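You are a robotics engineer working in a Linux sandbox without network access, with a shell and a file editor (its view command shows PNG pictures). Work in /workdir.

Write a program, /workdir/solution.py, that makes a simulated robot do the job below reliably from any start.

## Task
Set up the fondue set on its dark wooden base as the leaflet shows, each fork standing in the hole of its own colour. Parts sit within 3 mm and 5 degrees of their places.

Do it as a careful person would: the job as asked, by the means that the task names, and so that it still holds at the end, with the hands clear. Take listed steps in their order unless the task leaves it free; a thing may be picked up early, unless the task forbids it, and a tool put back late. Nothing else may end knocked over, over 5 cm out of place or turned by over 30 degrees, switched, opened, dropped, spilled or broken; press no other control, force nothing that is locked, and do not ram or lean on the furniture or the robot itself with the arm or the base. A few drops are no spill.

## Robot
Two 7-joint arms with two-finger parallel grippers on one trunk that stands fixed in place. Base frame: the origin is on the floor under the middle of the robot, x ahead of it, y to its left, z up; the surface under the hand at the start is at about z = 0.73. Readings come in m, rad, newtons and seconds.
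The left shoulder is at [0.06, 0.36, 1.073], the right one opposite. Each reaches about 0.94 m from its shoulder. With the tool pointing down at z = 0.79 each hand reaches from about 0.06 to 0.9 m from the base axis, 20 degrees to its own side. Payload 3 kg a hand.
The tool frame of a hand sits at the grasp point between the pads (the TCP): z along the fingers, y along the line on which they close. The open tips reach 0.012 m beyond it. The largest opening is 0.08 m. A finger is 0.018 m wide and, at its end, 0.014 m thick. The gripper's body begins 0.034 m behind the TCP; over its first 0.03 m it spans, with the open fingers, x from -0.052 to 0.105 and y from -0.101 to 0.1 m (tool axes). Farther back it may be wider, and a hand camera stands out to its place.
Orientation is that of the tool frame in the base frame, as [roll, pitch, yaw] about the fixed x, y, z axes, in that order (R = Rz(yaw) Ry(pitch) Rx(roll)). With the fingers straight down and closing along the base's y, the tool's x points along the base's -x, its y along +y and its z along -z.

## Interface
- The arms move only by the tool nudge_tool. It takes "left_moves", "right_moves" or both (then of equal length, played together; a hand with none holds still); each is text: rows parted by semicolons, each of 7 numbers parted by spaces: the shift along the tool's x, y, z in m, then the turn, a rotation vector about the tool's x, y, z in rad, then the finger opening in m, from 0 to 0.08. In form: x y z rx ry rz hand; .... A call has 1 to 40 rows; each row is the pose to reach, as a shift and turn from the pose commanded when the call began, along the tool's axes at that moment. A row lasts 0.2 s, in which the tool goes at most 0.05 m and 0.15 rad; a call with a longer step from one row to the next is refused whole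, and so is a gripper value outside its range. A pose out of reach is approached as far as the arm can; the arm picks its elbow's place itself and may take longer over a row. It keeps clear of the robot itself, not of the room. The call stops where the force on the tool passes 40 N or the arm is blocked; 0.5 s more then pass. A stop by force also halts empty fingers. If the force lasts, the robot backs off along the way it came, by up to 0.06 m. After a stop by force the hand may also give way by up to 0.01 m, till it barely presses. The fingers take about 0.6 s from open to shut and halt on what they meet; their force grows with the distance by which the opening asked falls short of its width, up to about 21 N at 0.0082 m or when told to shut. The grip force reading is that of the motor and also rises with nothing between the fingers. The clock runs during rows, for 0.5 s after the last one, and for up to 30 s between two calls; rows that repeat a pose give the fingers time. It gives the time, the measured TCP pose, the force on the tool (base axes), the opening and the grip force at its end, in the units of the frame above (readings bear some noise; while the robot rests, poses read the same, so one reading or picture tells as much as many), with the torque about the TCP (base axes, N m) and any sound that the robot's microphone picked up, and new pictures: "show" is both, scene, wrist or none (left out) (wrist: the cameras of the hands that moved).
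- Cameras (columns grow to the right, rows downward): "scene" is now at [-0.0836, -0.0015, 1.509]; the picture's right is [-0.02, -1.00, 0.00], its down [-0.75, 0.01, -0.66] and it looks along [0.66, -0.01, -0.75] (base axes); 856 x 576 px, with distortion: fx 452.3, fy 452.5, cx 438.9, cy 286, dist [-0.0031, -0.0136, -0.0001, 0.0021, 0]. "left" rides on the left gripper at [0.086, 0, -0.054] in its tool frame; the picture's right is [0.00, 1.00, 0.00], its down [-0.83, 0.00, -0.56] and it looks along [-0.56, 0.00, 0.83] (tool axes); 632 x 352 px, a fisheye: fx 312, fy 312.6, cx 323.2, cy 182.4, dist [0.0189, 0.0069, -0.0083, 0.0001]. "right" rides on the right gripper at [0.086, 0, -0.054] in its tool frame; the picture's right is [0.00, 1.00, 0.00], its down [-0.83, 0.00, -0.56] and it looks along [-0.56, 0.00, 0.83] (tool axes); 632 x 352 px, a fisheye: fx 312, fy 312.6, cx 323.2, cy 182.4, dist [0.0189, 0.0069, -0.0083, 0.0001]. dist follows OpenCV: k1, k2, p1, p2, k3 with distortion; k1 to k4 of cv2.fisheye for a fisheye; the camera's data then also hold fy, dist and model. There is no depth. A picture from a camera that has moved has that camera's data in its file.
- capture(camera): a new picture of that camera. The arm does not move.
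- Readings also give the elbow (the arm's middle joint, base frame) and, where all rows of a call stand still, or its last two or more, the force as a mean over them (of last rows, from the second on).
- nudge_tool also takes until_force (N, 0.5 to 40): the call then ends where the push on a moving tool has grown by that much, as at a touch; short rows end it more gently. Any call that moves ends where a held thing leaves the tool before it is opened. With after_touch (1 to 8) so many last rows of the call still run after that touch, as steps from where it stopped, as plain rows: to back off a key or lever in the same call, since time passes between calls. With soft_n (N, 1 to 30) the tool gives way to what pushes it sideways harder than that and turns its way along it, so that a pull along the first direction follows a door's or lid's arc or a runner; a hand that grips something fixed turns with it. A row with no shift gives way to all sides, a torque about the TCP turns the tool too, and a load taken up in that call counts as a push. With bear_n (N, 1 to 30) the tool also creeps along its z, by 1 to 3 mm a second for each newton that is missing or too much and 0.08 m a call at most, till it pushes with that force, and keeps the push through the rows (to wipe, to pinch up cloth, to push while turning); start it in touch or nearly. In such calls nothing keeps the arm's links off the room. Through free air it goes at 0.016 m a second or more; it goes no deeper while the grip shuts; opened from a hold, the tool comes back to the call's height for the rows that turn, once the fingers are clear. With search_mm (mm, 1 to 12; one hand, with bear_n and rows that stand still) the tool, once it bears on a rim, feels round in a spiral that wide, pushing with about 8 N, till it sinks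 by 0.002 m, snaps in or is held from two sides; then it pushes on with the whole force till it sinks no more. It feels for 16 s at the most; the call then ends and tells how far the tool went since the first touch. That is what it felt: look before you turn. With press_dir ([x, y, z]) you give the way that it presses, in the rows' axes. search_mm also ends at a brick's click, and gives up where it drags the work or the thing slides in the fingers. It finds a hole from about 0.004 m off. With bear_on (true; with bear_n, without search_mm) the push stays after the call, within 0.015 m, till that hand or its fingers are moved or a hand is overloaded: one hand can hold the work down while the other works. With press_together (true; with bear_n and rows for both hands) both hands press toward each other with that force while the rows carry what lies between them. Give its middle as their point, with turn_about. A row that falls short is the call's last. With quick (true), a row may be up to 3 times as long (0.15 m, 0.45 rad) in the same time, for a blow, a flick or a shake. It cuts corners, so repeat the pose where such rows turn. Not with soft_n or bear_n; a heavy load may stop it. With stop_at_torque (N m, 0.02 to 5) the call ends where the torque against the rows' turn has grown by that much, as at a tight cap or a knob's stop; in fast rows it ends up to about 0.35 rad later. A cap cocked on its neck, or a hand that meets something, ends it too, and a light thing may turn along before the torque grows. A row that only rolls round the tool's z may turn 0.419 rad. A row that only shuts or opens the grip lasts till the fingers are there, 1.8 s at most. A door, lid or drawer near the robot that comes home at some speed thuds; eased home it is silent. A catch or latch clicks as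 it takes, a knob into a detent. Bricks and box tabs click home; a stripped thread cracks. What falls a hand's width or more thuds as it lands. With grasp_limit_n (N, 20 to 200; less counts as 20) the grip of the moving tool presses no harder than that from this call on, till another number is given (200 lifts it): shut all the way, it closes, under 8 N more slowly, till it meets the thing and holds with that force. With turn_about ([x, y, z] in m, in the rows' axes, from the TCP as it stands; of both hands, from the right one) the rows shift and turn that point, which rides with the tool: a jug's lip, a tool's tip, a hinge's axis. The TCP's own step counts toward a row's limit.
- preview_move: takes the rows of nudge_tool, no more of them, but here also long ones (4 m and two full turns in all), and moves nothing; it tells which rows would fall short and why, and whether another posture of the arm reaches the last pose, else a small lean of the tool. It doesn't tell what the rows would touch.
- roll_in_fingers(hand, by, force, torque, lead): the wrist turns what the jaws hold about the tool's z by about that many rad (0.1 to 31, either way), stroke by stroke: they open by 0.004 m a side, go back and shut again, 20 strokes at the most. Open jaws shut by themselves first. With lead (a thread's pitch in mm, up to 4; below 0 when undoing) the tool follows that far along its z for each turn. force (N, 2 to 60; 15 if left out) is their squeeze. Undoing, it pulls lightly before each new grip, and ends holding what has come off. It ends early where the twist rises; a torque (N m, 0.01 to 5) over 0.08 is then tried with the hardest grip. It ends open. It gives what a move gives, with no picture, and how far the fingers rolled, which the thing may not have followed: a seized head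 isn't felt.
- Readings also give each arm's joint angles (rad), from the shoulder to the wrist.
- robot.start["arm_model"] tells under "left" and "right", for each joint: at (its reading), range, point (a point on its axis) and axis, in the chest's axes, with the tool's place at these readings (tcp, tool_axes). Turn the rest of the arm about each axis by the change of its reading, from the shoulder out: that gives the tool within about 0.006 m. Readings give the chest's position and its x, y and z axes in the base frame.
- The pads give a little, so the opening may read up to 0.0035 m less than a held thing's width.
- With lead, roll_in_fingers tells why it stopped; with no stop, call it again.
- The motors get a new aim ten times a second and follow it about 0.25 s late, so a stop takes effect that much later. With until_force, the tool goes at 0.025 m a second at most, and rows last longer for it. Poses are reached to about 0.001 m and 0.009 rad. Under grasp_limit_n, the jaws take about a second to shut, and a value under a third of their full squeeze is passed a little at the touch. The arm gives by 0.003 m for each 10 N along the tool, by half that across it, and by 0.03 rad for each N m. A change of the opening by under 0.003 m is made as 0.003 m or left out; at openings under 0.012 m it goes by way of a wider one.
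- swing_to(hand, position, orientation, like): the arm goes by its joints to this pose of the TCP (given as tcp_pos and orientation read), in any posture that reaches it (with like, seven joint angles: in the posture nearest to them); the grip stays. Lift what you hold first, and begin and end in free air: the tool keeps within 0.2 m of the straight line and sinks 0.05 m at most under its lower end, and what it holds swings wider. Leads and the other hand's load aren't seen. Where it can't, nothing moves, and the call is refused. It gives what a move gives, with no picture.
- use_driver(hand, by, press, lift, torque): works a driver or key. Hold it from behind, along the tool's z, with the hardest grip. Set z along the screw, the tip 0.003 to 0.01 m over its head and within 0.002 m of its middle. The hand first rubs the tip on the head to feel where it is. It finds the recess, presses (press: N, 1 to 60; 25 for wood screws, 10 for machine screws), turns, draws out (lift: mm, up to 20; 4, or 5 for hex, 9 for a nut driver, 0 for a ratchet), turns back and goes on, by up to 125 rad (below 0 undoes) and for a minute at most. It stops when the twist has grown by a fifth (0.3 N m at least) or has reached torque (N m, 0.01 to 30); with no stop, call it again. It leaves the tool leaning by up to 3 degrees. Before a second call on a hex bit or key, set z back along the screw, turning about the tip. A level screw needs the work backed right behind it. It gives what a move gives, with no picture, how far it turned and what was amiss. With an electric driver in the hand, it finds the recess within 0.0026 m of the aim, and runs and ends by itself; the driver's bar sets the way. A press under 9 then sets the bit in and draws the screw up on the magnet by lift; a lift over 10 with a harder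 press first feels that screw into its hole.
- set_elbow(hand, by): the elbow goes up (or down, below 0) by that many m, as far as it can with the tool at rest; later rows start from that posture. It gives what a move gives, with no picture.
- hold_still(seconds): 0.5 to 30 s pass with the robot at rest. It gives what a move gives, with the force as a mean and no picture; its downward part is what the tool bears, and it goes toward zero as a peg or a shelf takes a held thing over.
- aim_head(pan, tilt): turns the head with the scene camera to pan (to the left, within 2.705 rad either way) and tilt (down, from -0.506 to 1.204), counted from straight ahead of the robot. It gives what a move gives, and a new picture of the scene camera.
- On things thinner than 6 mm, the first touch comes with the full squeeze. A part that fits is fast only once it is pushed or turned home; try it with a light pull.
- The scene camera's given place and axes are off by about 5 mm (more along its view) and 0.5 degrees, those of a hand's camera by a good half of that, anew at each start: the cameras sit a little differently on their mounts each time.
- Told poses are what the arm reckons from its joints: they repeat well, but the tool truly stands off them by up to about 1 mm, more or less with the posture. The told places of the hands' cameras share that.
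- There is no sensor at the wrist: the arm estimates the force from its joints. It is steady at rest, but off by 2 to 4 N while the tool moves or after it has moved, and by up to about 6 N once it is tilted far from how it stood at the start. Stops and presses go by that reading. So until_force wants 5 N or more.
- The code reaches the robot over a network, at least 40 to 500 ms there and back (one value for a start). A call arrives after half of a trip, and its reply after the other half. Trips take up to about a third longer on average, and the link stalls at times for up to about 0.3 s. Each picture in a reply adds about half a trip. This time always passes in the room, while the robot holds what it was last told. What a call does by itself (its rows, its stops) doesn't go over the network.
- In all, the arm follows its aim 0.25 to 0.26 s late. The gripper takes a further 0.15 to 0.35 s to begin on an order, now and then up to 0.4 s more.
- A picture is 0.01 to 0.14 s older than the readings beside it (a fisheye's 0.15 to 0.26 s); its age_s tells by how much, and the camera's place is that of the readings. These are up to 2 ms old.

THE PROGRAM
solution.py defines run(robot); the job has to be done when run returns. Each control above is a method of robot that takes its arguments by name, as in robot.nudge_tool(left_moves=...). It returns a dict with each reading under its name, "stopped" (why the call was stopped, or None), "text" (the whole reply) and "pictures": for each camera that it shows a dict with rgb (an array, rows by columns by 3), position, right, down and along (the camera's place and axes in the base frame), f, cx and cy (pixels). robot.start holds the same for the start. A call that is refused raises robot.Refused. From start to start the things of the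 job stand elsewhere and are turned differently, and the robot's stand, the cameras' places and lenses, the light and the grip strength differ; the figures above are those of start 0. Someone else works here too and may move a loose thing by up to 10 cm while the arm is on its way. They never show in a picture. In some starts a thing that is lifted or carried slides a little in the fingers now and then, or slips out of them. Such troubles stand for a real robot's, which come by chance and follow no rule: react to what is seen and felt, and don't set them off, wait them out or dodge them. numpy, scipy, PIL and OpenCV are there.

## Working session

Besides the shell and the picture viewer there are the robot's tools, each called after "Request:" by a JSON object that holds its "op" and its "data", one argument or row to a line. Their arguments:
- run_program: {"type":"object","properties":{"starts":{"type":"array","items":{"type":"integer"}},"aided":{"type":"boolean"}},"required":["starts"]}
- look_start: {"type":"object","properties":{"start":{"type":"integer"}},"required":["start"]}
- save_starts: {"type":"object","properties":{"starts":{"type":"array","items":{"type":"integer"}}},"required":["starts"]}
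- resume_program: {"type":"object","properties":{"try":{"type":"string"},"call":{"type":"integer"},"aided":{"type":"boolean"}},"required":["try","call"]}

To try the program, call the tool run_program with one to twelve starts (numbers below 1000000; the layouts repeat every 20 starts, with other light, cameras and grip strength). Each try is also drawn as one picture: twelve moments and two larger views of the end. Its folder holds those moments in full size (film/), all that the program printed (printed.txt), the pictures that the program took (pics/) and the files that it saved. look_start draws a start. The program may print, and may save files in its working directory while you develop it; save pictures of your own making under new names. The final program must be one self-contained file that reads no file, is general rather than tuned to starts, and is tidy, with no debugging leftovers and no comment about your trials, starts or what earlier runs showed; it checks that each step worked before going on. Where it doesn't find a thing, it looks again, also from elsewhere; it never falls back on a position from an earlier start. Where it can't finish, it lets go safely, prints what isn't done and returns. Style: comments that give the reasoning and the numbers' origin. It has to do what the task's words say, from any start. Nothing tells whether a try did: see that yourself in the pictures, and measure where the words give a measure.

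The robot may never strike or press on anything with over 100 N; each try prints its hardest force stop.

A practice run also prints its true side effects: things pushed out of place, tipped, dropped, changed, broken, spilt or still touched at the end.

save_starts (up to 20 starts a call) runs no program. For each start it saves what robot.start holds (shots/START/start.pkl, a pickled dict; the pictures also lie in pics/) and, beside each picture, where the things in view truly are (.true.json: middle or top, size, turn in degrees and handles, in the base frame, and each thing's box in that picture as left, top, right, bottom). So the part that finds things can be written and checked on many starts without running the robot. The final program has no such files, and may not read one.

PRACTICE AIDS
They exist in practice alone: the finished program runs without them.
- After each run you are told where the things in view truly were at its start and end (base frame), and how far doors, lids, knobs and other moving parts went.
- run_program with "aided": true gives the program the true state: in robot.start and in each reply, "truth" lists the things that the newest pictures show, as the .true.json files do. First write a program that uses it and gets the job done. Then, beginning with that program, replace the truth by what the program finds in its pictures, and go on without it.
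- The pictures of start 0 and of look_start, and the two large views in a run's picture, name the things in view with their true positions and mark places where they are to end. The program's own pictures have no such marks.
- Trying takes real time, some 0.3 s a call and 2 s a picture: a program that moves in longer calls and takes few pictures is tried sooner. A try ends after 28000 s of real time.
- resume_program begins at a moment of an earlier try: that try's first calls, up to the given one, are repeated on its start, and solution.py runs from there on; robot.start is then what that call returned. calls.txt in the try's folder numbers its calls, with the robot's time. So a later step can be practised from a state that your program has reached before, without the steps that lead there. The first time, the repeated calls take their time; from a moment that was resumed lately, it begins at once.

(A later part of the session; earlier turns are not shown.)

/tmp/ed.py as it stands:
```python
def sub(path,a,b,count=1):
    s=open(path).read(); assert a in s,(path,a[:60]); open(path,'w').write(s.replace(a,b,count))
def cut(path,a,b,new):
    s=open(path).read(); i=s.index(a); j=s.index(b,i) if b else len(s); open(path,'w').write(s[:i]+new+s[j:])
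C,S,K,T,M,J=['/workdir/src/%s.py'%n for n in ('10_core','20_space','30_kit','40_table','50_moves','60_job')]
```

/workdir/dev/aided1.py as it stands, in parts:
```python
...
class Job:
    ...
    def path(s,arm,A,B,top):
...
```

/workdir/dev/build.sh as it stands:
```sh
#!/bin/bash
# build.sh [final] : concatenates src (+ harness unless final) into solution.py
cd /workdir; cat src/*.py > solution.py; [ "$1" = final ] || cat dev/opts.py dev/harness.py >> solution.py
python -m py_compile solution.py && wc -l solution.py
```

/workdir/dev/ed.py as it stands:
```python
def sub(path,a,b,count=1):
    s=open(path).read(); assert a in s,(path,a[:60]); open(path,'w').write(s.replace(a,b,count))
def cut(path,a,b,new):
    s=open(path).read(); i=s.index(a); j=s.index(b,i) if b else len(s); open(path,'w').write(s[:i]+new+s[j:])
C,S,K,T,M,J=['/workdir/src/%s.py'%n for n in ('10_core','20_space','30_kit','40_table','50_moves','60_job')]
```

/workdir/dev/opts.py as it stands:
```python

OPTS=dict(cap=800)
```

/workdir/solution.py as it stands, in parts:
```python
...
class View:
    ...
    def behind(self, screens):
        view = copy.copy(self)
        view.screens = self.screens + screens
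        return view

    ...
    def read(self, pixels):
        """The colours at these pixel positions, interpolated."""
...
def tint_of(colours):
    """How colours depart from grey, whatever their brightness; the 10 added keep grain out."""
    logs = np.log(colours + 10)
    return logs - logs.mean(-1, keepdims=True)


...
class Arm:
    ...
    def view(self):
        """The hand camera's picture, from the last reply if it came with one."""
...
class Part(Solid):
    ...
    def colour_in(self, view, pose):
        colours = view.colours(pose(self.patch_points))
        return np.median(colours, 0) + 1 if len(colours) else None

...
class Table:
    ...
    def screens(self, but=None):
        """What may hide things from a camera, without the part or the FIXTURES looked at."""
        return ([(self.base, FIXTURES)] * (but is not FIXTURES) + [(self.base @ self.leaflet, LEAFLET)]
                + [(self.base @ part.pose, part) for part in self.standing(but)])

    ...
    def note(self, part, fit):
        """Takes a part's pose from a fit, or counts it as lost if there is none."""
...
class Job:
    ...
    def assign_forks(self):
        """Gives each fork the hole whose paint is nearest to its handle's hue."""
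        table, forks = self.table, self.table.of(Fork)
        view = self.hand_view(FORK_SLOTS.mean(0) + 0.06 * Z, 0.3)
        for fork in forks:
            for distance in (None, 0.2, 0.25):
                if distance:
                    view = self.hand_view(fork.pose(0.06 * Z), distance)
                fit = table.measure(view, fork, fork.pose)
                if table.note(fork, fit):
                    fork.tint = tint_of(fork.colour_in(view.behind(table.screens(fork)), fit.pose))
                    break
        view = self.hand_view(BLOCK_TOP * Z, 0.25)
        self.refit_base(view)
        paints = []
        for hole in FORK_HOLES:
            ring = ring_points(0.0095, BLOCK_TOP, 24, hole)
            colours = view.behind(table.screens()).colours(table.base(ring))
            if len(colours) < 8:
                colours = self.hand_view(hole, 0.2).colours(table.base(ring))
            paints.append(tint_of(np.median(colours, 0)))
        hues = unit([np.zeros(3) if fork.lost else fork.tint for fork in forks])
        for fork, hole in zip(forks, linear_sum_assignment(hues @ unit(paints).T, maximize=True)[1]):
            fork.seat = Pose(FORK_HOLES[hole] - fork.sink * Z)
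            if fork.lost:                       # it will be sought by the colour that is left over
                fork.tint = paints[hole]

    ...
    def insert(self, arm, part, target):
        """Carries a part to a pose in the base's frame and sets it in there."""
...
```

```bash
cd /workdir; cat > /tmp/e.py <<'EOF'
import sys; sys.path.insert(0,'dev')
from ed import *
sub(J,'''                if table.note(fork, fit):
                    fork.tint = tint_of(fork.colour_in(view.behind(table.screens(fork)), fit.pose))
                    break
''','''                colour = fit and fork.colour_in(view.behind(table.screens(fork)), fit.pose)
                if table.note(fork, None if colour is None else fit):
                    fork.tint = tint_of(colour)
                    break
''')
EOF
python3 /tmp/e.py; dev/build.sh; python3 -c "import ast;ast.parse(open('solution.py').read())"
```

```text
2826 solution.py
```

Request:
{"op": "run_program", "data": {
  "starts": [603,605,606,607,608,609,610,611,612,613,614,615],
  "aided": true
}}

```text
start 603: the program ran to its end; ended at 652 s after 188 calls; force stops 0; side effects: none; picture: runs/044_start603/film.png
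truly, at the start (base frame, m): burner cup middle [0.463, 0.13, 0.757], turned -61.0 degrees; burner crown middle [0.551, -0.088, 0.751], turned -102.0 degrees; stand leg middle [0.515, -0.2, 0.786], turned 90.0 degrees; stand leg middle [0.515, -0.245, 0.786], turned 90.0 degrees; stand leg middle [0.515, -0.29, 0.786], turned 90.0 degrees; pot ring middle [0.695, -0.48, 0.751], turned 90.0 degrees; cheese pot middle [0.656, 0.201, 0.779], turned -174.0 degrees; splash collar middle [0.537, -0.4, 0.751], turned 90.0 degrees; fondue fork middle [0.525, 0.203, 0.836], turned 90.0 degrees; fondue fork middle [0.525, 0.077, 0.836], turned 90.0 degrees; fondue fork middle [0.525, 0.245, 0.836], turned 90.0 degrees; fondue fork middle [0.525, 0.035, 0.836], turned 90.0 degrees; fondue fork middle [0.525, 0.161, 0.836], turned 90.0 degrees; fondue fork middle [0.525, 0.119, 0.836], turned 90.0 degrees; fondue parts board middle [0.615, -0.15, 0.749], turned 90.0 degrees; fondue leaflet middle [0.344, -0.413, 0.863], turned 90.0 degrees
truly, at the end (base frame, m): burner cup middle [0.677, -0.149, 0.767], turned -98.0 degrees; burner crown middle [0.676, -0.149, 0.79], turned -119.0 degrees; stand leg middle [0.707, -0.201, 0.794], turned 91.0 degrees; stand leg middle [0.618, -0.15, 0.794], turned 90.0 degrees; pot ring middle [0.677, -0.15, 0.833], turned -150.0 degrees; cheese pot middle [0.677, -0.15, 0.871], turned -90.0 degrees; splash collar middle [0.677, -0.151, 0.915], turned 104.0 degrees; fondue fork middle [0.727, -0.277, 0.846], turned 90.0 degrees; fondue fork middle [0.677, -0.277, 0.846], turned 90.0 degrees; fondue fork middle [0.627, -0.276, 0.846], turned 90.0 degrees; fondue fork middle [0.727, -0.022, 0.846], turned 90.0 degrees; fondue fork middle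 [0.677, -0.023, 0.846], turned 90.0 degrees; fondue fork middle [0.627, -0.023, 0.846], turned 89.0 degrees; teal t-shirt middle [0.418, 0.528, 0.752], its own corners (two of the hem, then the upper outer ends) [[0.376, 0.548, 0.731], [0.411, 0.514, 0.752], [0.334, 0.595, 0.733], [0.386, 0.454, 0.731]], the middle of its top edge [0.517, 0.606, 0.734], 24% lying open; fondue leaflet middle [0.344, -0.413, 0.863], turned 90.0 degrees
 TROUBLES  misfits cu0.3 cr0.4 le0.3 le0.1 le0.2 ri0.2 po0.1 co0.2 fo0.4 fo0.3 fo0.4 fo0.3 fo0.4 fo0.1 []

start 605: the program ran to its end; ended at 674 s after 191 calls; force stops 0; side effects: none; picture: runs/044_start605/film.png
truly, at the start (base frame, m): burner cup middle [0.461, 0.082, 0.757], turned -79.0 degrees; burner crown middle [0.528, -0.088, 0.751], turned 3.0 degrees; stand leg middle [0.515, -0.15, 0.786], turned 90.0 degrees; stand leg middle [0.515, -0.195, 0.786], turned 90.0 degrees; stand leg middle [0.515, -0.24, 0.786], turned 90.0 degrees; pot ring middle [0.695, -0.43, 0.751], turned 90.0 degrees; cheese pot middle [0.716, 0.18, 0.779], turned 14.0 degrees; splash collar middle [0.537, -0.35, 0.751], turned 90.0 degrees; fondue fork middle [0.525, 0.253, 0.836], turned 90.0 degrees; fondue fork middle [0.525, 0.127, 0.836], turned 90.0 degrees; fondue fork middle [0.525, 0.295, 0.836], turned 90.0 degrees; fondue fork middle [0.525, 0.085, 0.836], turned 90.0 degrees; fondue fork middle [0.525, 0.211, 0.836], turned 90.0 degrees; fondue fork middle [0.525, 0.169, 0.836], turned 90.0 degrees; fondue base middle [0.677, -0.1, 0.761], turned 90.0 degrees; fondue parts board middle [0.615, -0.1, 0.749], turned 90.0 degrees
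truly, at the end (base frame, m): burner cup middle [0.676, -0.1, 0.767], turned -102.0 degrees; burner crown middle [0.677, -0.1, 0.79], turned 1.0 degrees; stand leg middle [0.706, -0.151, 0.794], turned 91.0 degrees; stand leg middle [0.618, -0.1, 0.794], turned 99.0 degrees; pot ring middle [0.677, -0.099, 0.833], turned -150.0 degrees; cheese pot middle [0.677, -0.099, 0.871], turned -90.0 degrees; splash collar middle [0.678, -0.1, 0.915], turned 105.0 degrees; fondue fork middle [0.727, -0.227, 0.846], turned 90.0 degrees; fondue fork middle [0.677, -0.227, 0.846], turned 90.0 degrees; fondue fork middle [0.627, -0.227, 0.846], turned -90.0 degrees; fondue fork middle [0.727, 0.027, 0.846], turned 90.0 degrees; fondue fork middle [0.677, 0.027, 0.846], turned 90.0 degrees; fondue fork middle [0.627, 0.027, 0.846], turned 90.0 degrees; teal t-shirt middle [0.418, 0.578, 0.752], its own corners (two of the hem, then the upper outer ends) [[0.376, 0.598, 0.731], [0.411, 0.564, 0.752], [0.334, 0.645, 0.733], [0.386, 0.504, 0.731]], the middle of its top edge [0.518, 0.656, 0.734], 24% lying open; fondue leaflet middle [0.35, -0.3, 0.863], turned 90.0 degrees
 TROUBLES  misfits cu0.6 cr0.5 le0.1 le0.3 le0.2 ri0.3 po0.5 co0.4 fo0.4 fo0.6 fo0.1 fo0.4 fo0.1 fo0.2 []

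start 606: the program ran to its end; ended at 594 s after 186 calls; force stops 0; side effects: none; picture: runs/044_start606/film.png
truly, at the start (base frame, m): burner cup middle [0.474, 0.131, 0.757], turned -103.0 degrees; burner crown middle [0.525, -0.17, 0.751], turned 90.0 degrees; stand leg middle [0.515, -0.25, 0.786], turned 90.0 degrees; stand leg middle [0.515, -0.295, 0.786], turned 90.0 degrees; stand leg middle [0.515, -0.34, 0.786], turned 90.0 degrees; pot ring middle [0.695, -0.53, 0.751], turned 90.0 degrees; cheese pot middle [0.708, 0.087, 0.779], turned 159.0 degrees; splash collar middle [0.537, -0.45, 0.751], turned 90.0 degrees; fondue fork middle [0.525, 0.153, 0.836], turned 90.0 degrees; fondue fork middle [0.525, 0.027, 0.836], turned 90.0 degrees; fondue fork middle [0.525, 0.195, 0.836], turned 90.0 degrees; fondue fork middle [0.525, -0.015, 0.836], turned 90.0 degrees; fondue fork middle [0.525, 0.111, 0.836], turned 90.0 degrees; fondue fork middle [0.525, 0.069, 0.836], turned 90.0 degrees; peg middle [0.355, 0.155, 0.738], turned -175.0 degrees; peg middle [0.36, 0.1, 0.738], turned 174.0 degrees
truly, at the end (base frame, m): burner cup middle [0.677, -0.2, 0.767], turned 91.0 degrees; burner crown middle [0.677, -0.2, 0.79], turned 89.0 degrees; stand leg middle [0.706, -0.149, 0.794], turned 68.0 degrees; stand leg middle [0.707, -0.251, 0.794], turned 83.0 degrees; stand leg middle [0.618, -0.2, 0.794], turned 96.0 degrees; pot ring middle [0.677, -0.2, 0.833], turned -150.0 degrees; cheese pot middle [0.676, -0.2, 0.871], turned 89.0 degrees; splash collar middle [0.676, -0.202, 0.915], turned 106.0 degrees; fondue fork middle [0.727, -0.327, 0.846], turned 90.0 degrees; fondue fork middle [0.677, -0.327, 0.846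], turned 90.0 degrees; fondue fork middle [0.627, -0.327, 0.846], turned 90.0 degrees; fondue fork middle [0.727, -0.073, 0.846], turned 90.0 degrees; fondue fork middle [0.677, -0.073, 0.846], turned 90.0 degrees; fondue fork middle [0.627, -0.073, 0.846], turned 90.0 degrees; fondue leaflet middle [0.35, -0.4, 0.863], turned 90.0 degrees; teal t-shirt middle [0.418, 0.478, 0.752], its own corners (two of the hem, then the upper outer ends) [[0.376, 0.498, 0.731], [0.411, 0.464, 0.752], [0.334, 0.545, 0.733], [0.386, 0.404, 0.731]], the middle of its top edge [0.518, 0.556, 0.734], 24% lying open
 TROUBLES  misfits cu0.3 cr0.6 le0.2 le0.1 le0.1 ri0.1 po0.2 co0.5 fo0.1 fo0.4 fo0.3 fo0.4 fo0.4 fo0.1 []

start 607: the program ran to its end; ended at 779 s after 210 calls; force stops 0; side effects: none; picture: runs/044_start607/film.png
truly, at the start (base frame, m): burner cup middle [0.438, -0.082, 0.753], turned 134.0 degrees; burner crown middle [0.552, -0.129, 0.751], turned -163.0 degrees; stand leg middle [0.515, -0.2, 0.786], turned 90.0 degrees; stand leg middle [0.515, -0.245, 0.786], turned 90.0 degrees; stand leg middle [0.515, -0.29, 0.786], turned 90.0 degrees; pot ring middle [0.695, -0.48, 0.751], turned 90.0 degrees; cheese pot middle [0.706, 0.232, 0.779], turned -54.0 degrees; splash collar middle [0.537, -0.4, 0.751], turned 90.0 degrees; fondue fork middle [0.525, 0.203, 0.836], turned 90.0 degrees; fondue fork middle [0.525, 0.077, 0.836], turned 90.0 degrees; fondue fork middle [0.525, 0.245, 0.836], turned 90.0 degrees; fondue fork middle [0.525, 0.035, 0.836], turned 90.0 degrees; fondue fork middle [0.525, 0.161, 0.836], turned 90.0 degrees; fondue fork middle [0.525, 0.119, 0.836], turned 90.0 degrees; fondue parts board middle [0.615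, -0.15, 0.749], turned 90.0 degrees; fondue base middle [0.677, -0.15, 0.761], turned 90.0 degrees
truly, at the end (base frame, m): burner cup middle [0.676, -0.149, 0.767], turned -105.0 degrees; burner crown middle [0.676, -0.15, 0.79], turned 179.0 degrees; stand leg middle [0.707, -0.201, 0.794], turned 83.0 degrees; stand leg middle [0.618, -0.15, 0.794], turned 92.0 degrees; pot ring middle [0.677, -0.15, 0.833], turned -150.0 degrees; cheese pot middle [0.677, -0.15, 0.871], turned 91.0 degrees; splash collar middle [0.678, -0.15, 0.915], turned 114.0 degrees; fondue fork middle [0.727, -0.277, 0.846], turned 90.0 degrees; fondue fork middle [0.677, -0.277, 0.846], turned 90.0 degrees; fondue fork middle [0.627, -0.277, 0.846], turned 90.0 degrees; fondue fork middle [0.727, -0.023, 0.846], turned 90.0 degrees; fondue fork middle [0.677, -0.022, 0.846], turned 90.0 degrees; fondue fork middle [0.627, -0.022, 0.846], turned 89.0 degrees; teal t-shirt middle [0.418, 0.528, 0.752], its own corners (two of the hem, then the upper outer ends) [[0.376, 0.548, 0.731], [0.411, 0.514, 0.752], [0.334, 0.595, 0.733], [0.386, 0.454, 0.731]], the middle of its top edge [0.517, 0.606, 0.734], 24% lying open; fondue leaflet middle [0.35, -0.35, 0.863], turned 90.0 degrees
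 TROUBLES #112 SLIP misfits cu0.4 cr0.6 le0.2 le0.1 le0.2 ri0.2 po0.4 co0.3 fo0.5 fo0.5 fo0.8 fo0.5 fo0.3 fo0.3 []

start 608: the program ran to its end; ended at 769 s after 221 calls; force stops 0; side effects: none; picture: runs/044_start608/film.png
truly, at the start (base frame, m): burner cup middle [0.53, -0.008, 0.748], turned -167.0 degrees; burner crown middle [0.554, 0.149, 0.75], turned -169.0 degrees; stand leg middle [0.615, -0.15, 0.786], turned 90.0 degrees; stand leg middle [0.615, -0.195, 0.786], turned 90.0 degrees; stand leg middle [0.615, -0.24, 0.786], turned 90.0 degrees; pot ring middle [0.795, -0.43, 0.751], turned 90.0 degrees; cheese pot middle [0.755, 0.278, 0.779], turned -171.0 degrees; splash collar middle [0.637, -0.35, 0.751], turned 90.0 degrees; fondue fork middle [0.625, 0.253, 0.836], turned 90.0 degrees; fondue fork middle [0.625, 0.127, 0.836], turned 90.0 degrees; fondue fork middle [0.625, 0.295, 0.836], turned 90.0 degrees; fondue fork middle [0.625, 0.085, 0.836], turned 90.0 degrees; fondue fork middle [0.625, 0.211, 0.836], turned 90.0 degrees; fondue fork middle [0.625, 0.169, 0.836], turned 90.0 degrees; fondue leaflet middle [0.45, -0.3, 0.863], turned 90.0 degrees; fondue parts board middle [0.715, -0.1, 0.749], turned 90.0 degrees
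truly, at the end (base frame, m): burner cup middle [0.777, -0.099, 0.767], turned -70.0 degrees; burner crown middle [0.776, -0.099, 0.79], turned -60.0 degrees; stand leg middle [0.807, -0.048, 0.794], turned -119.0 degrees; stand leg middle [0.807, -0.151, 0.794], turned -179.0 degrees; stand leg middle [0.718, -0.1, 0.794], turned 99.0 degrees; pot ring middle [0.777, -0.1, 0.833], turned -150.0 degrees; cheese pot middle [0.777, -0.1, 0.871], turned -89.0 degrees; splash collar middle [0.777, -0.1, 0.915], turned 68.0 degrees; fondue fork middle [0.827, -0.226, 0.846], turned 90.0 degrees; fondue fork middle [0.777, -0.227, 0.846], turned 90.0 degrees; fondue fork middle [0.727, -0.226, 0.846], turned 90.0 degrees; fondue fork middle [0.827, 0.027, 0.846], turned -90.0 degrees; fondue fork middle [0.777, 0.028, 0.846], turned 90.0 degrees; fondue fork middle [0.727, 0.028, 0.846], turned 90.0 degrees; teal t-shirt middle [0.518, 0.578, 0.752], its own corners (two of the hem, then the upper outer ends) [[0.476, 0.598, 0.731], [0.511, 0.564, 0.752], [0.434, 0.645, 0.733], [0.486, 0.504, 0.731]], the middle of its top edge [0.617, 0.656, 0.734], 24% lying open; fondue leaflet middle [0.45, -0.3, 0.863], turned 90.0 degrees
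 TROUBLES  misfits cu0.3 cr0.3 le0.2 le0.1 le0.1 ri0.2 po0.1 co0.6 fo0.4 fo0.1 fo0.2 fo0.4 fo0.1 fo0.3 []

start 609: the program ran to its end; ended at 1346 s after 269 calls; force stops 0; side effects: none; picture: runs/044_start609/film.png
truly, at the start (base frame, m): burner cup middle [0.483, -0.076, 0.752], turned -36.0 degrees; burner crown middle [0.575, -0.12, 0.751], turned 90.0 degrees; stand leg middle [0.565, -0.2, 0.786], turned 90.0 degrees; stand leg middle [0.565, -0.245, 0.786], turned 90.0 degrees; stand leg middle [0.565, -0.29, 0.786], turned 90.0 degrees; pot ring middle [0.745, -0.48, 0.751], turned 90.0 degrees; cheese pot middle [0.786, 0.206, 0.779], turned -134.0 degrees; splash collar middle [0.587, -0.4, 0.751], turned 90.0 degrees; fondue fork middle [0.575, 0.203, 0.836], turned 90.0 degrees; fondue fork middle [0.575, 0.077, 0.836], turned 90.0 degrees; fondue fork middle [0.575, 0.245, 0.836], turned 90.0 degrees; fondue fork middle [0.575, 0.035, 0.836], turned 90.0 degrees; fondue fork middle [0.575, 0.161, 0.836], turned 90.0 degrees; fondue fork middle [0.575, 0.119, 0.836], turned 90.0 degrees; fondue leaflet middle [0.4, -0.35, 0.863], turned 90.0 degrees; peg middle [0.405, 0.205, 0.738], turned -175.0 degrees
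truly, at the end (base frame, m): burner cup middle [0.728, -0.15, 0.767], turned 83.0 degrees; burner crown middle [0.728, -0.15, 0.79], turned 90.0 degrees; stand leg middle [0.757, -0.099, 0.794], turned 151.0 degrees; stand leg middle [0.756, -0.201, 0.794], turned 98.0 degrees; stand leg middle [0.668, -0.15, 0.794], turned 97.0 degrees; pot ring middle [0.727, -0.15, 0.833], turned -150.0 degrees; cheese pot middle [0.727, -0.151, 0.871], turned -90.0 degrees; splash collar middle [0.728, -0.151, 0.915], turned 115.0 degrees; fondue fork middle [0.777, -0.277, 0.846], turned 90.0 degrees; fondue fork middle [0.727, -0.277, 0.846], turned 90.0 degrees; fondue fork middle [0.476, -0.207, 0.814], turned 100.0 degrees; fondue fork middle [0.575, 0.035, 0.836], turned 90.0 degrees; fondue fork middle [0.575, 0.161, 0.836], turned 90.0 degrees; fondue fork middle [0.575, 0.119, 0.836], turned 90.0 degrees; teal t-shirt middle [0.468, 0.528, 0.752], its own corners (two of the hem, then the upper outer ends) [[0.426, 0.548, 0.731], [0.461, 0.514, 0.752], [0.384, 0.595, 0.733], [0.436, 0.454, 0.731]], the middle of its top edge [0.568, 0.606, 0.734], 24% lying open; fondue leaflet middle [0.4, -0.35, 0.863], turned 90.0 degrees
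 TROUBLES #21 SLIP, #162 SLIP, #175 SLIP, #190 no hand camera can get a view there, #214 the fork was not found, #258 no hand camera can get a view there, #263 the fork was not found, #268 the fork did not get to its place misfits cu0.3 cr0.3 le0.3 le0.2 le0.2 ri0.2 po0.3 co0.3 fo0.3 fo0.1 foinf fo70.8 fo80.4 fo58.6 ['Not done: the fork did not get to its place. Not in place: fork, fork, fork, fork.\n']

start 610: the program ran to its end; ended at 800 s after 214 calls; force stops 0; side effects: none; picture: runs/044_start610/film.png
truly, at the start (base frame, m): burner cup middle [0.547, -0.032, 0.754], turned -19.0 degrees; burner crown middle [0.625, -0.12, 0.751], turned 90.0 degrees; stand leg middle [0.615, -0.2, 0.786], turned 90.0 degrees; stand leg middle [0.615, -0.245, 0.786], turned 90.0 degrees; stand leg middle [0.615, -0.29, 0.786], turned 90.0 degrees; pot ring middle [0.795, -0.48, 0.751], turned 90.0 degrees; cheese pot middle [0.784, 0.103, 0.779], turned 75.0 degrees; splash collar middle [0.637, -0.4, 0.751], turned 90.0 degrees; fondue fork middle [0.625, 0.203, 0.836], turned 90.0 degrees; fondue fork middle [0.625, 0.077, 0.836], turned 90.0 degrees; fondue fork middle [0.625, 0.245, 0.836], turned 90.0 degrees; fondue fork middle [0.625, 0.035, 0.836], turned 90.0 degrees; fondue fork middle [0.625, 0.161, 0.836], turned 90.0 degrees; fondue fork middle [0.625, 0.119, 0.836], turned 90.0 degrees; fondue leaflet middle [0.45, -0.35, 0.863], turned 90.0 degrees; peg middle [0.46, 0.15, 0.738], turned 174.0 degrees
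truly, at the end (base frame, m): burner cup middle [0.777, -0.151, 0.767], turned 65.0 degrees; burner crown middle [0.777, -0.15, 0.79], turned 120.0 degrees; stand leg middle [0.807, -0.099, 0.794], turned -165.0 degrees; stand leg middle [0.807, -0.202, 0.794], turned 144.0 degrees; stand leg middle [0.718, -0.15, 0.794], turned 75.0 degrees; pot ring middle [0.777, -0.15, 0.833], turned -150.0 degrees; cheese pot middle [0.777, -0.15, 0.871], turned 90.0 degrees; splash collar middle [0.777, -0.15, 0.915], turned 91.0 degrees; fondue fork middle [0.827, -0.277, 0.846], turned 90.0 degrees; fondue fork middle [0.777, -0.277, 0.846], turned 90.0 degrees; fondue fork middle [0.727, -0.277, 0.846], turned 90.0 degrees; fondue fork middle [0.827, -0.023, 0.846], turned 90.0 degrees; fondue fork middle [0.777, -0.023, 0.846], turned 90.0 degrees; fondue fork middle [0.727, -0.023, 0.846], turned 90.0 degrees; teal t-shirt middle [0.518, 0.528, 0.752], its own corners (two of the hem, then the upper outer ends) [[0.476, 0.548, 0.731], [0.511, 0.514, 0.752], [0.434, 0.595, 0.733], [0.486, 0.454, 0.731]], the middle of its top edge [0.618, 0.606, 0.734], 24% lying open; fondue leaflet middle [0.45, -0.35, 0.863], turned 90.0 degrees
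 TROUBLES #32 the fingers closed on 0.0 mm, not on the crown misfits cu0.3 cr0.3 le0.2 le0.2 le0.1 ri0.2 po0.2 co0.3 fo0.5 fo0.3 fo0.3 fo0.5 fo0.4 fo0.1 []

start 611: the program ran to its end; ended at 683 s after 202 calls; force stops 0; side effects: none; picture: runs/044_start611/film.png
truly, at the start (base frame, m): burner cup middle [0.447, -0.037, 0.754], turned -92.0 degrees; burner crown middle [0.525, -0.07, 0.751], turned 90.0 degrees; stand leg middle [0.515, -0.15, 0.786], turned 90.0 degrees; stand leg middle [0.515, -0.195, 0.786], turned 90.0 degrees; stand leg middle [0.515, -0.24, 0.786], turned 90.0 degrees; pot ring middle [0.695, -0.43, 0.751], turned 90.0 degrees; cheese pot middle [0.731, 0.224, 0.779], turned -77.0 degrees; splash collar middle [0.537, -0.35, 0.751], turned 90.0 degrees; fondue fork middle [0.525, 0.253, 0.836], turned 90.0 degrees; fondue fork middle [0.525, 0.127, 0.836], turned 90.0 degrees; fondue fork middle [0.525, 0.295, 0.836], turned 90.0 degrees; fondue fork middle [0.525, 0.085, 0.836], turned 90.0 degrees; fondue fork middle [0.525, 0.211, 0.836], turned 90.0 degrees; fondue fork middle [0.525, 0.169, 0.836], turned 90.0 degrees; peg middle [0.355, 0.255, 0.738], turned -175.0 degrees; peg middle [0.36, 0.2, 0.738], turned 174.0 degrees
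truly, at the end (base frame, m): burner cup middle [0.678, -0.1, 0.767], turned -82.0 degrees; burner crown middle [0.679, -0.1, 0.79], turned 91.0 degrees; stand leg middle [0.706, -0.151, 0.794], turned 82.0 degrees; stand leg middle [0.618, -0.1, 0.794], turned 99.0 degrees; pot ring middle [0.676, -0.1, 0.833], turned -150.0 degrees; cheese pot middle [0.677, -0.099, 0.871], turned -90.0 degrees; splash collar middle [0.678, -0.1, 0.915], turned 106.0 degrees; fondue fork middle [0.727, -0.226, 0.846], turned 90.0 degrees; fondue fork middle [0.677, -0.226, 0.846], turned 90.0 degrees; fondue fork middle [0.627, -0.227, 0.846], turned -90.0 degrees; fondue fork middle [0.727, 0.028, 0.846], turned 90.0 degrees; fondue fork middle [0.677, 0.027, 0.846], turned 90.0 degrees; fondue fork middle [0.627, 0.027, 0.846], turned 90.0 degrees; teal t-shirt middle [0.418, 0.578, 0.752], its own corners (two of the hem, then the upper outer ends) [[0.376, 0.598, 0.731], [0.411, 0.564, 0.752], [0.334, 0.645, 0.733], [0.386, 0.504, 0.731]], the middle of its top edge [0.517, 0.656, 0.734], 24% lying open; fondue leaflet middle [0.35, -0.3, 0.863], turned 90.0 degrees
 TROUBLES  misfits cu0.4 cr0.4 le0.2 le0.2 le0.2 ri0.2 po0.3 co0.4 fo0.5 fo0.5 fo0.1 fo0.4 fo0.1 fo0.2 []

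start 612: the program ran to its end; ended at 808 s after 241 calls; force stops 0; side effects: none; picture: runs/044_start612/film.png
truly, at the start (base frame, m): burner cup middle [0.466, 0.21, 0.757], turned 140.0 degrees; burner crown middle [0.45, 0.106, 0.748], turned -153.0 degrees; stand leg middle [0.515, -0.1, 0.786], turned 90.0 degrees; stand leg middle [0.515, -0.145, 0.786], turned 90.0 degrees; stand leg middle [0.515, -0.19, 0.786], turned 90.0 degrees; pot ring middle [0.695, -0.38, 0.751], turned 90.0 degrees; cheese pot middle [0.669, 0.327, 0.779], turned -20.0 degrees; splash collar middle [0.537, -0.3, 0.751], turned 90.0 degrees; fondue fork middle [0.525, 0.303, 0.836], turned 90.0 degrees; fondue fork middle [0.525, 0.177, 0.836], turned 90.0 degrees; fondue fork middle [0.525, 0.345, 0.836], turned 90.0 degrees; fondue fork middle [0.525, 0.135, 0.836], turned 90.0 degrees; fondue fork middle [0.525, 0.261, 0.836], turned 90.0 degrees; fondue fork middle [0.525, 0.219, 0.836], turned 90.0 degrees; peg middle [0.355, 0.305, 0.738], turned -175.0 degrees; peg middle [0.36, 0.25, 0.738], turned 174.0 degrees
truly, at the end (base frame, m): burner cup middle [0.678, -0.049, 0.767], turned 103.0 degrees; burner crown middle [0.678, -0.049, 0.79], turned -120.0 degrees; stand leg middle [0.706, -0.101, 0.794], turned 91.0 degrees; stand leg middle [0.618, -0.05, 0.794], turned 90.0 degrees; pot ring middle [0.677, -0.05, 0.833], turned -150.0 degrees; cheese pot middle [0.678, -0.05, 0.871], turned -90.0 degrees; splash collar middle [0.678, -0.05, 0.915], turned 103.0 degrees; fondue fork middle [0.727, -0.176, 0.846], turned 90.0 degrees; fondue fork middle [0.677, -0.176, 0.846], turned 90.0 degrees; fondue fork middle [0.627, -0.177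, 0.846], turned -90.0 degrees; fondue fork middle [0.727, 0.077, 0.846], turned 90.0 degrees; fondue fork middle [0.677, 0.078, 0.846], turned 90.0 degrees; fondue fork middle [0.627, 0.078, 0.846], turned 90.0 degrees; teal t-shirt middle [0.418, 0.628, 0.752], its own corners (two of the hem, then the upper outer ends) [[0.376, 0.648, 0.731], [0.411, 0.614, 0.752], [0.334, 0.695, 0.733], [0.386, 0.554, 0.731]], the middle of its top edge [0.517, 0.706, 0.734], 24% lying open
 TROUBLES #33 SLIP, #149 the fingers met something on the way to the coll misfits cu0.2 cr0.5 le0.2 le0.2 le0.2 ri0.1 po0.3 co0.7 fo0.6 fo0.4 fo0.1 fo0.2 fo0.2 fo0.3 []

start 613: the program ran to its end; ended at 1057 s after 307 calls; force stops 0; side effects: none; picture: runs/044_start613/film.png
truly, at the start (base frame, m): burner cup middle [0.467, 0.183, 0.757], turned -133.0 degrees; burner crown middle [0.438, 0.014, 0.747], turned 125.0 degrees; stand leg middle [0.515, -0.1, 0.786], turned 90.0 degrees; stand leg middle [0.515, -0.145, 0.786], turned 90.0 degrees; stand leg middle [0.515, -0.19, 0.786], turned 90.0 degrees; pot ring middle [0.695, -0.38, 0.751], turned 90.0 degrees; cheese pot middle [0.715, 0.303, 0.779], turned 54.0 degrees; splash collar middle [0.537, -0.3, 0.751], turned 90.0 degrees; fondue fork middle [0.525, 0.303, 0.836], turned 90.0 degrees; fondue fork middle [0.525, 0.177, 0.836], turned 90.0 degrees; fondue fork middle [0.525, 0.345, 0.836], turned 90.0 degrees; fondue fork middle [0.525, 0.135, 0.836], turned 90.0 degrees; fondue fork middle [0.525, 0.261, 0.836], turned 90.0 degrees; fondue fork middle [0.525, 0.219, 0.836], turned 90.0 degrees; peg middle [0.355, 0.305, 0.738], turned -175.0 degrees; peg middle [0.36, 0.25, 0.738], turned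 174.0 degrees
truly, at the end (base frame, m): burner cup middle [0.677, -0.051, 0.767], turned -156.0 degrees; burner crown middle [0.678, -0.05, 0.79], turned 60.0 degrees; stand leg middle [0.706, -0.101, 0.794], turned 83.0 degrees; stand leg middle [0.618, -0.05, 0.794], turned -128.0 degrees; pot ring middle [0.677, -0.05, 0.833], turned -30.0 degrees; cheese pot middle [0.679, -0.05, 0.871], turned 91.0 degrees; splash collar middle [0.678, -0.05, 0.915], turned 81.0 degrees; fondue fork middle [0.727, -0.177, 0.846], turned 90.0 degrees; fondue fork middle [0.677, -0.177, 0.846], turned 92.0 degrees; fondue fork middle [0.627, -0.177, 0.846], turned -90.0 degrees; fondue fork middle [0.727, 0.077, 0.846], turned 90.0 degrees; fondue fork middle [0.677, 0.077, 0.846], turned 90.0 degrees; fondue fork middle [0.627, 0.077, 0.846], turned 90.0 degrees; teal t-shirt middle [0.418, 0.628, 0.752], its own corners (two of the hem, then the upper outer ends) [[0.376, 0.648, 0.731], [0.411, 0.614, 0.752], [0.334, 0.695, 0.733], [0.386, 0.554, 0.731]], the middle of its top edge [0.518, 0.706, 0.734], 24% lying open
 TROUBLES #72 SLIP, #109 SLIP, #118 SLIP, #128 SLIP, #200 SLIP misfits cu0.1 cr0.2 le0.2 le0.2 le0.1 ri0.4 po0.5 co1.0 fo0.6 fo0.2 fo0.3 fo0.2 fo0.3 fo0.2 []

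start 614: the program ran to its end; ended at 792 s after 228 calls; force stops 0; side effects: none; picture: runs/044_start614/film.png
truly, at the start (base frame, m): burner cup middle [0.59, -0.081, 0.757], turned 36.0 degrees; burner crown middle [0.48, -0.016, 0.742], turned 96.0 degrees; stand leg middle [0.565, -0.15, 0.786], turned 90.0 degrees; stand leg middle [0.565, -0.195, 0.786], turned 90.0 degrees; stand leg middle [0.565, -0.24, 0.786], turned 90.0 degrees; pot ring middle [0.745, -0.43, 0.751], turned 90.0 degrees; cheese pot middle [0.803, 0.189, 0.779], turned 26.0 degrees; splash collar middle [0.587, -0.35, 0.751], turned 90.0 degrees; fondue fork middle [0.575, 0.253, 0.836], turned 90.0 degrees; fondue fork middle [0.575, 0.127, 0.836], turned 90.0 degrees; fondue fork middle [0.575, 0.295, 0.836], turned 90.0 degrees; fondue fork middle [0.575, 0.085, 0.836], turned 90.0 degrees; fondue fork middle [0.575, 0.211, 0.836], turned 90.0 degrees; fondue fork middle [0.575, 0.169, 0.836], turned 90.0 degrees; peg middle [0.405, 0.255, 0.738], turned -175.0 degrees; peg middle [0.41, 0.2, 0.738], turned 174.0 degrees
truly, at the end (base frame, m): burner cup middle [0.727, -0.1, 0.767], turned 29.0 degrees; burner crown middle [0.727, -0.099, 0.79], turned 90.0 degrees; stand leg middle [0.757, -0.049, 0.794], turned 173.0 degrees; stand leg middle [0.757, -0.151, 0.794], turned 129.0 degrees; stand leg middle [0.668, -0.1, 0.794], turned 99.0 degrees; pot ring middle [0.727, -0.101, 0.833], turned -150.0 degrees; cheese pot middle [0.727, -0.101, 0.871], turned 90.0 degrees; splash collar middle [0.727, -0.101, 0.915], turned 113.0 degrees; fondue fork middle [0.777, -0.226, 0.846], turned 90.0 degrees; fondue fork middle [0.727, -0.227,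 0.846], turned 90.0 degrees; fondue fork middle [0.677, -0.226, 0.846], turned 90.0 degrees; fondue fork middle [0.777, 0.027, 0.846], turned 90.0 degrees; fondue fork middle [0.727, 0.027, 0.846], turned 90.0 degrees; fondue fork middle [0.677, 0.028, 0.846], turned 90.0 degrees; teal t-shirt middle [0.468, 0.578, 0.752], its own corners (two of the hem, then the upper outer ends) [[0.426, 0.598, 0.731], [0.461, 0.564, 0.752], [0.384, 0.645, 0.733], [0.436, 0.504, 0.731]], the middle of its top edge [0.567, 0.656, 0.734], 24% lying open; fondue leaflet middle [0.4, -0.3, 0.863], turned 90.0 degrees
 TROUBLES #33 SLIP, #44 SLIP misfits cu0.2 cr0.3 le0.1 le0.2 le0.2 ri0.2 po0.2 co0.3 fo0.4 fo0.5 fo0.2 fo0.4 fo0.2 fo0.2 []

start 615: the program ran to its end; ended at 1683 s after 427 calls; force stops 0; side effects: none; picture: runs/044_start615/film.png
truly, at the start (base frame, m): burner cup middle [0.481, 0.031, 0.752], turned -64.0 degrees; burner crown middle [0.594, 0.059, 0.751], turned -144.0 degrees; stand leg middle [0.565, -0.1, 0.786], turned 90.0 degrees; stand leg middle [0.565, -0.145, 0.786], turned 90.0 degrees; stand leg middle [0.565, -0.19, 0.786], turned 90.0 degrees; pot ring middle [0.745, -0.38, 0.751], turned 90.0 degrees; cheese pot middle [0.828, 0.233, 0.778], turned -165.0 degrees; splash collar middle [0.587, -0.3, 0.751], turned 90.0 degrees; fondue fork middle [0.575, 0.303, 0.836], turned 90.0 degrees; fondue fork middle [0.575, 0.177, 0.836], turned 90.0 degrees; fondue fork middle [0.575, 0.345, 0.836], turned 90.0 degrees; fondue fork middle [0.575, 0.135, 0.836], turned 90.0 degrees; fondue fork middle [0.575, 0.261, 0.836], turned 90.0 degrees; fondue fork middle [0.575, 0.219, 0.836], turned 90.0 degrees; fondue leaflet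 middle [0.4, -0.25, 0.863], turned 90.0 degrees; peg middle [0.405, 0.305, 0.738], turned -175.0 degrees
truly, at the end (base frame, m): burner cup middle [0.724, -0.058, 0.767], turned -142.0 degrees; burner crown middle [0.723, -0.058, 0.79], turned -89.0 degrees; stand leg middle [0.753, -0.006, 0.794], turned 111.0 degrees; stand leg middle [0.754, -0.109, 0.794], turned 137.0 degrees; stand leg middle [0.664, -0.059, 0.794], turned 91.0 degrees; pot ring middle [0.723, -0.058, 0.833], turned -149.0 degrees; cheese pot middle [0.723, -0.059, 0.871], turned -90.0 degrees; splash collar middle [0.724, -0.058, 0.915], turned 83.0 degrees; fondue fork middle [0.775, -0.184, 0.846], turned -89.0 degrees; fondue fork middle [0.725, -0.185, 0.846], turned 91.0 degrees; fondue fork middle [0.675, -0.186, 0.846], turned -89.0 degrees; fondue fork middle [0.772, 0.069, 0.846], turned 97.0 degrees; fondue fork middle [0.723, 0.069, 0.846], turned -90.0 degrees; fondue fork middle [0.672, 0.069, 0.846], turned 91.0 degrees; teal t-shirt middle [0.468, 0.628, 0.752], its own corners (two of the hem, then the upper outer ends) [[0.426, 0.648, 0.731], [0.461, 0.614, 0.752], [0.384, 0.695, 0.733], [0.436, 0.554, 0.731]], the middle of its top edge [0.567, 0.706, 0.734], 24% lying open
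 TROUBLES #26 no hand camera can get a view there, #43 SLIP, #79 SLIP, #93 SLIP, #106 SLIP, #199 SLIP, #279 the fork has slid too far in the fingers to be c, #326 SLIP, #338 the left arm has no way there within its reach, #338 the left arm has no way there within its reach, #360 the fingers closed on 0.0 mm, not on the fork misfits cu0.3 cr0.3 le0.3 le0.1 le0.2 ri0.3 po0.3 co0.8 fo0.5 fo0.2 fo0.5 fo0.5 fo0.4 fo0.4 []
```

```bash
cd /workdir; grep -v "fit.*base" runs/044_start609/log.txt | awk '/#158 /,/#216 /' | cut -c1-190 | grep -v "^   #.*rows" | head -90; ls runs/044_start609
```

```text
      fit[129] fork sup 0.99 view 0.76 p [575.2 244.  738.9] d [-2.8 -1.1 -0.2] tilt 0.2 yaw 89.7 marks 1.00/48 | vs truth [ 0.  -0.7 -0.1] tilt 0.0 yaw 90.0
   plan fork right score 0.88 merit 0.95 lean 15 grip [ -0.   0. 175.] target [-127.   50.   10.]
   GRASP fork right score 0.88 merit 0.95 lean 15 grip [ -0.   0. 175.] target [-127.   50.   10.]
      fit[130] fork sup 0.96 view 1.00 p [575.9 244.4 803.1] d [0.  0.4 0. ] tilt 0.4 yaw 89.6 held tcp [ -0.1  -1.1 175.6] best 0.96 [0. 0. 0.] marks 1.00/52 | vs truth [ 0.3 -0.4 -0.9] til
INSERT fork
      fit[131] fork sup 0.00 view 0.81 p [658.2 170.1 739.5] d [0. 0. 0.] tilt 0.0 yaw 90.0 loose marks 0.00/32 NOSHOW | vs truth [ 44.2 -32.9   0.5] tilt 0.0 yaw 90.0
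   find fork False 9s
fork: stopped in row 5 (right hand): the held thing left the tool; the commanded pose is now the measured one
CHECK_BOARD 
   #166 capture {'camera': 'scene'}
REVIEW 
      fit[133] fork sup 0.92 view 0.72 p [ 728.2 -278.7  748.5] d [ 0.8 -0.3  0. ] tilt 0.4 yaw 89.7 marks 1.00/38 | vs truth [ 0.9 -1.2 -0.5] tilt 0.0 yaw 90.0
      fit[135] fork sup 0.97 view 0.71 p [ 776.9 -278.7  748.2] d [-0.7 -0.1 -0. ] tilt 0.3 yaw 89.7 marks 0.94/36 | vs truth [ 0.1 -1.2 -0.8] tilt 0.0 yaw 90.0
CARRY fork
SEEK fork
   find fork True 4s
      fit[136] fork sup 0.94 view 0.92 p [614.6 201.9 737.9] d [ 0. -0. -0.] tilt 0.2 yaw 90.0 FOUND marks 0.97/32 | vs truth [ 0.4 -1.3 -1.1] tilt 0.0 yaw 90.0
CONFIRM fork
      fit[137] fork sup 0.99 view 0.96 p [613.2 201.4 737.7] d [-1.3 -0.4 -0.2] tilt 0.1 yaw 90.0 loose marks 0.97/32 | vs truth [-1.  -1.7 -1.3] tilt 0.0 yaw 90.0
   plan fork right score 0.86 merit 0.94 lean 8 grip [  0.  -0. 175.] target [-127.   50.   10.]
      fit[138] fork sup 1.00 view 1.00 p [613.6 202.4 737.8] d [0.5 1.1 0. ] tilt 0.2 yaw 90.0 loose marks 1.00/32 | vs truth [-0.1 -0.2 -1.2] tilt 0.0 yaw 90.0
   plan fork right score 0.89 merit 0.93 lean 15 grip [  0.  -0. 175.] target [-127.   50.   10.]
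   GRASP fork right score 0.89 merit 0.93 lean 15 grip [  0.  -0. 175.] target [-127.   50.   10.]
      fit[139] fork sup 1.00 view 1.00 p [613.6 202.5 802.2] d [ 0.6 -0.3  0. ] tilt 0.3 yaw -150.1 held tcp [ -0.4   0.  175.2] best 1.00 [0. 0. 0.] marks 1.00/32 | vs truth [ 0.4 -0.  -1.8
INSERT fork
      fit[140] fork sup 0.23 view 0.82 p [ 560.5 -242.9  749.6] d [-19.3   0.2   0. ] tilt 0.1 yaw 90.0 loose marks 0.31/32 NOSHOW | vs truth [ 84.3 -36.   32.6] tilt 41.0 yaw 100.0
   find fork False 4s
fork: stopped in row 22 (right hand): the held thing left the tool; the commanded pose is now the measured one
CHECK_BOARD 
   #179 capture {'camera': 'scene'}
REVIEW 
      fit[142] fork sup 0.82 view 0.72 p [ 727.8 -278.8  747.9] d [ 0.  -0.3  0. ] tilt 0.2 yaw 89.7 marks 0.84/38 | vs truth [ 0.8 -1.4 -1.1] tilt 0.0 yaw 90.0
      fit[144] fork sup 0.97 view 0.71 p [ 777.  -278.9  747.8] d [-0.8 -0.1 -0. ] tilt 0.3 yaw 89.7 marks 0.97/36 | vs truth [ 0.2 -1.4 -1.2] tilt 0.0 yaw 90.0
CARRY fork
SEEK fork
   find fork False 4s
   #183 capture {'camera': 'scene'}
   find fork True 14s
      fit[145] fork sup 0.58 view 1.00 p [ 635.5 -283.1  760.6] d [-0. -0. -0.] tilt 31.5 yaw 130.3 FOUND marks 0.75/32 | vs truth [-47.1  18.4  -2.7] tilt 0.0 yaw 90.0
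CONFIRM fork
      fit[147] fork sup 0.16 view 0.80 p [ 624.8 -242.3  745.7] d [8.4 3.5 2.4] tilt 56.4 yaw 171.7 loose marks 0.55/31 NOSHOW | vs truth [-92.6 114.9 -46.6] tilt 0.0 yaw 90.0
   find fork False 6s
   find fork False 3s
   find fork False 3s
   find fork False 3s
   find fork False 3s
   find fork False 6s
   find fork False 3s
   #197 swing_to {'hand': 'right', 'position': [0.4186, -0.6205, 1.1196], 'orientation': [3.14, 0.002, 2.545], 'like': [-0.6, -0.4, 0.0, 2.3, 0.0, 1.0, 0.0]}
   find fork False 8s
   find fork False 10s
   find fork False 3s
   find fork False 10s
   find fork False 2s
   find fork False 2s
   find fork False 9s
   find fork False 6s
   find fork False 8s
fork: the fork was not found
CHECK_BOARD 
calls.txt
calls_00.pkl
calls_01.pkl
calls_02.pkl
calls_03.pkl
calls_04.pkl
film
film.png
fits.pkl
log.txt
pics
printed.txt
solution.py
state_015.pkl
state_027.pkl
state_040.pkl
state_052.pkl
state_064.pkl
state_075.pkl
state_086.pkl
state_098.pkl
state_116.pkl
state_122.pkl
state_134.pkl
state_146.pkl
state_157.pkl
state_167.pkl
state_180.pkl
state_218.pkl
```

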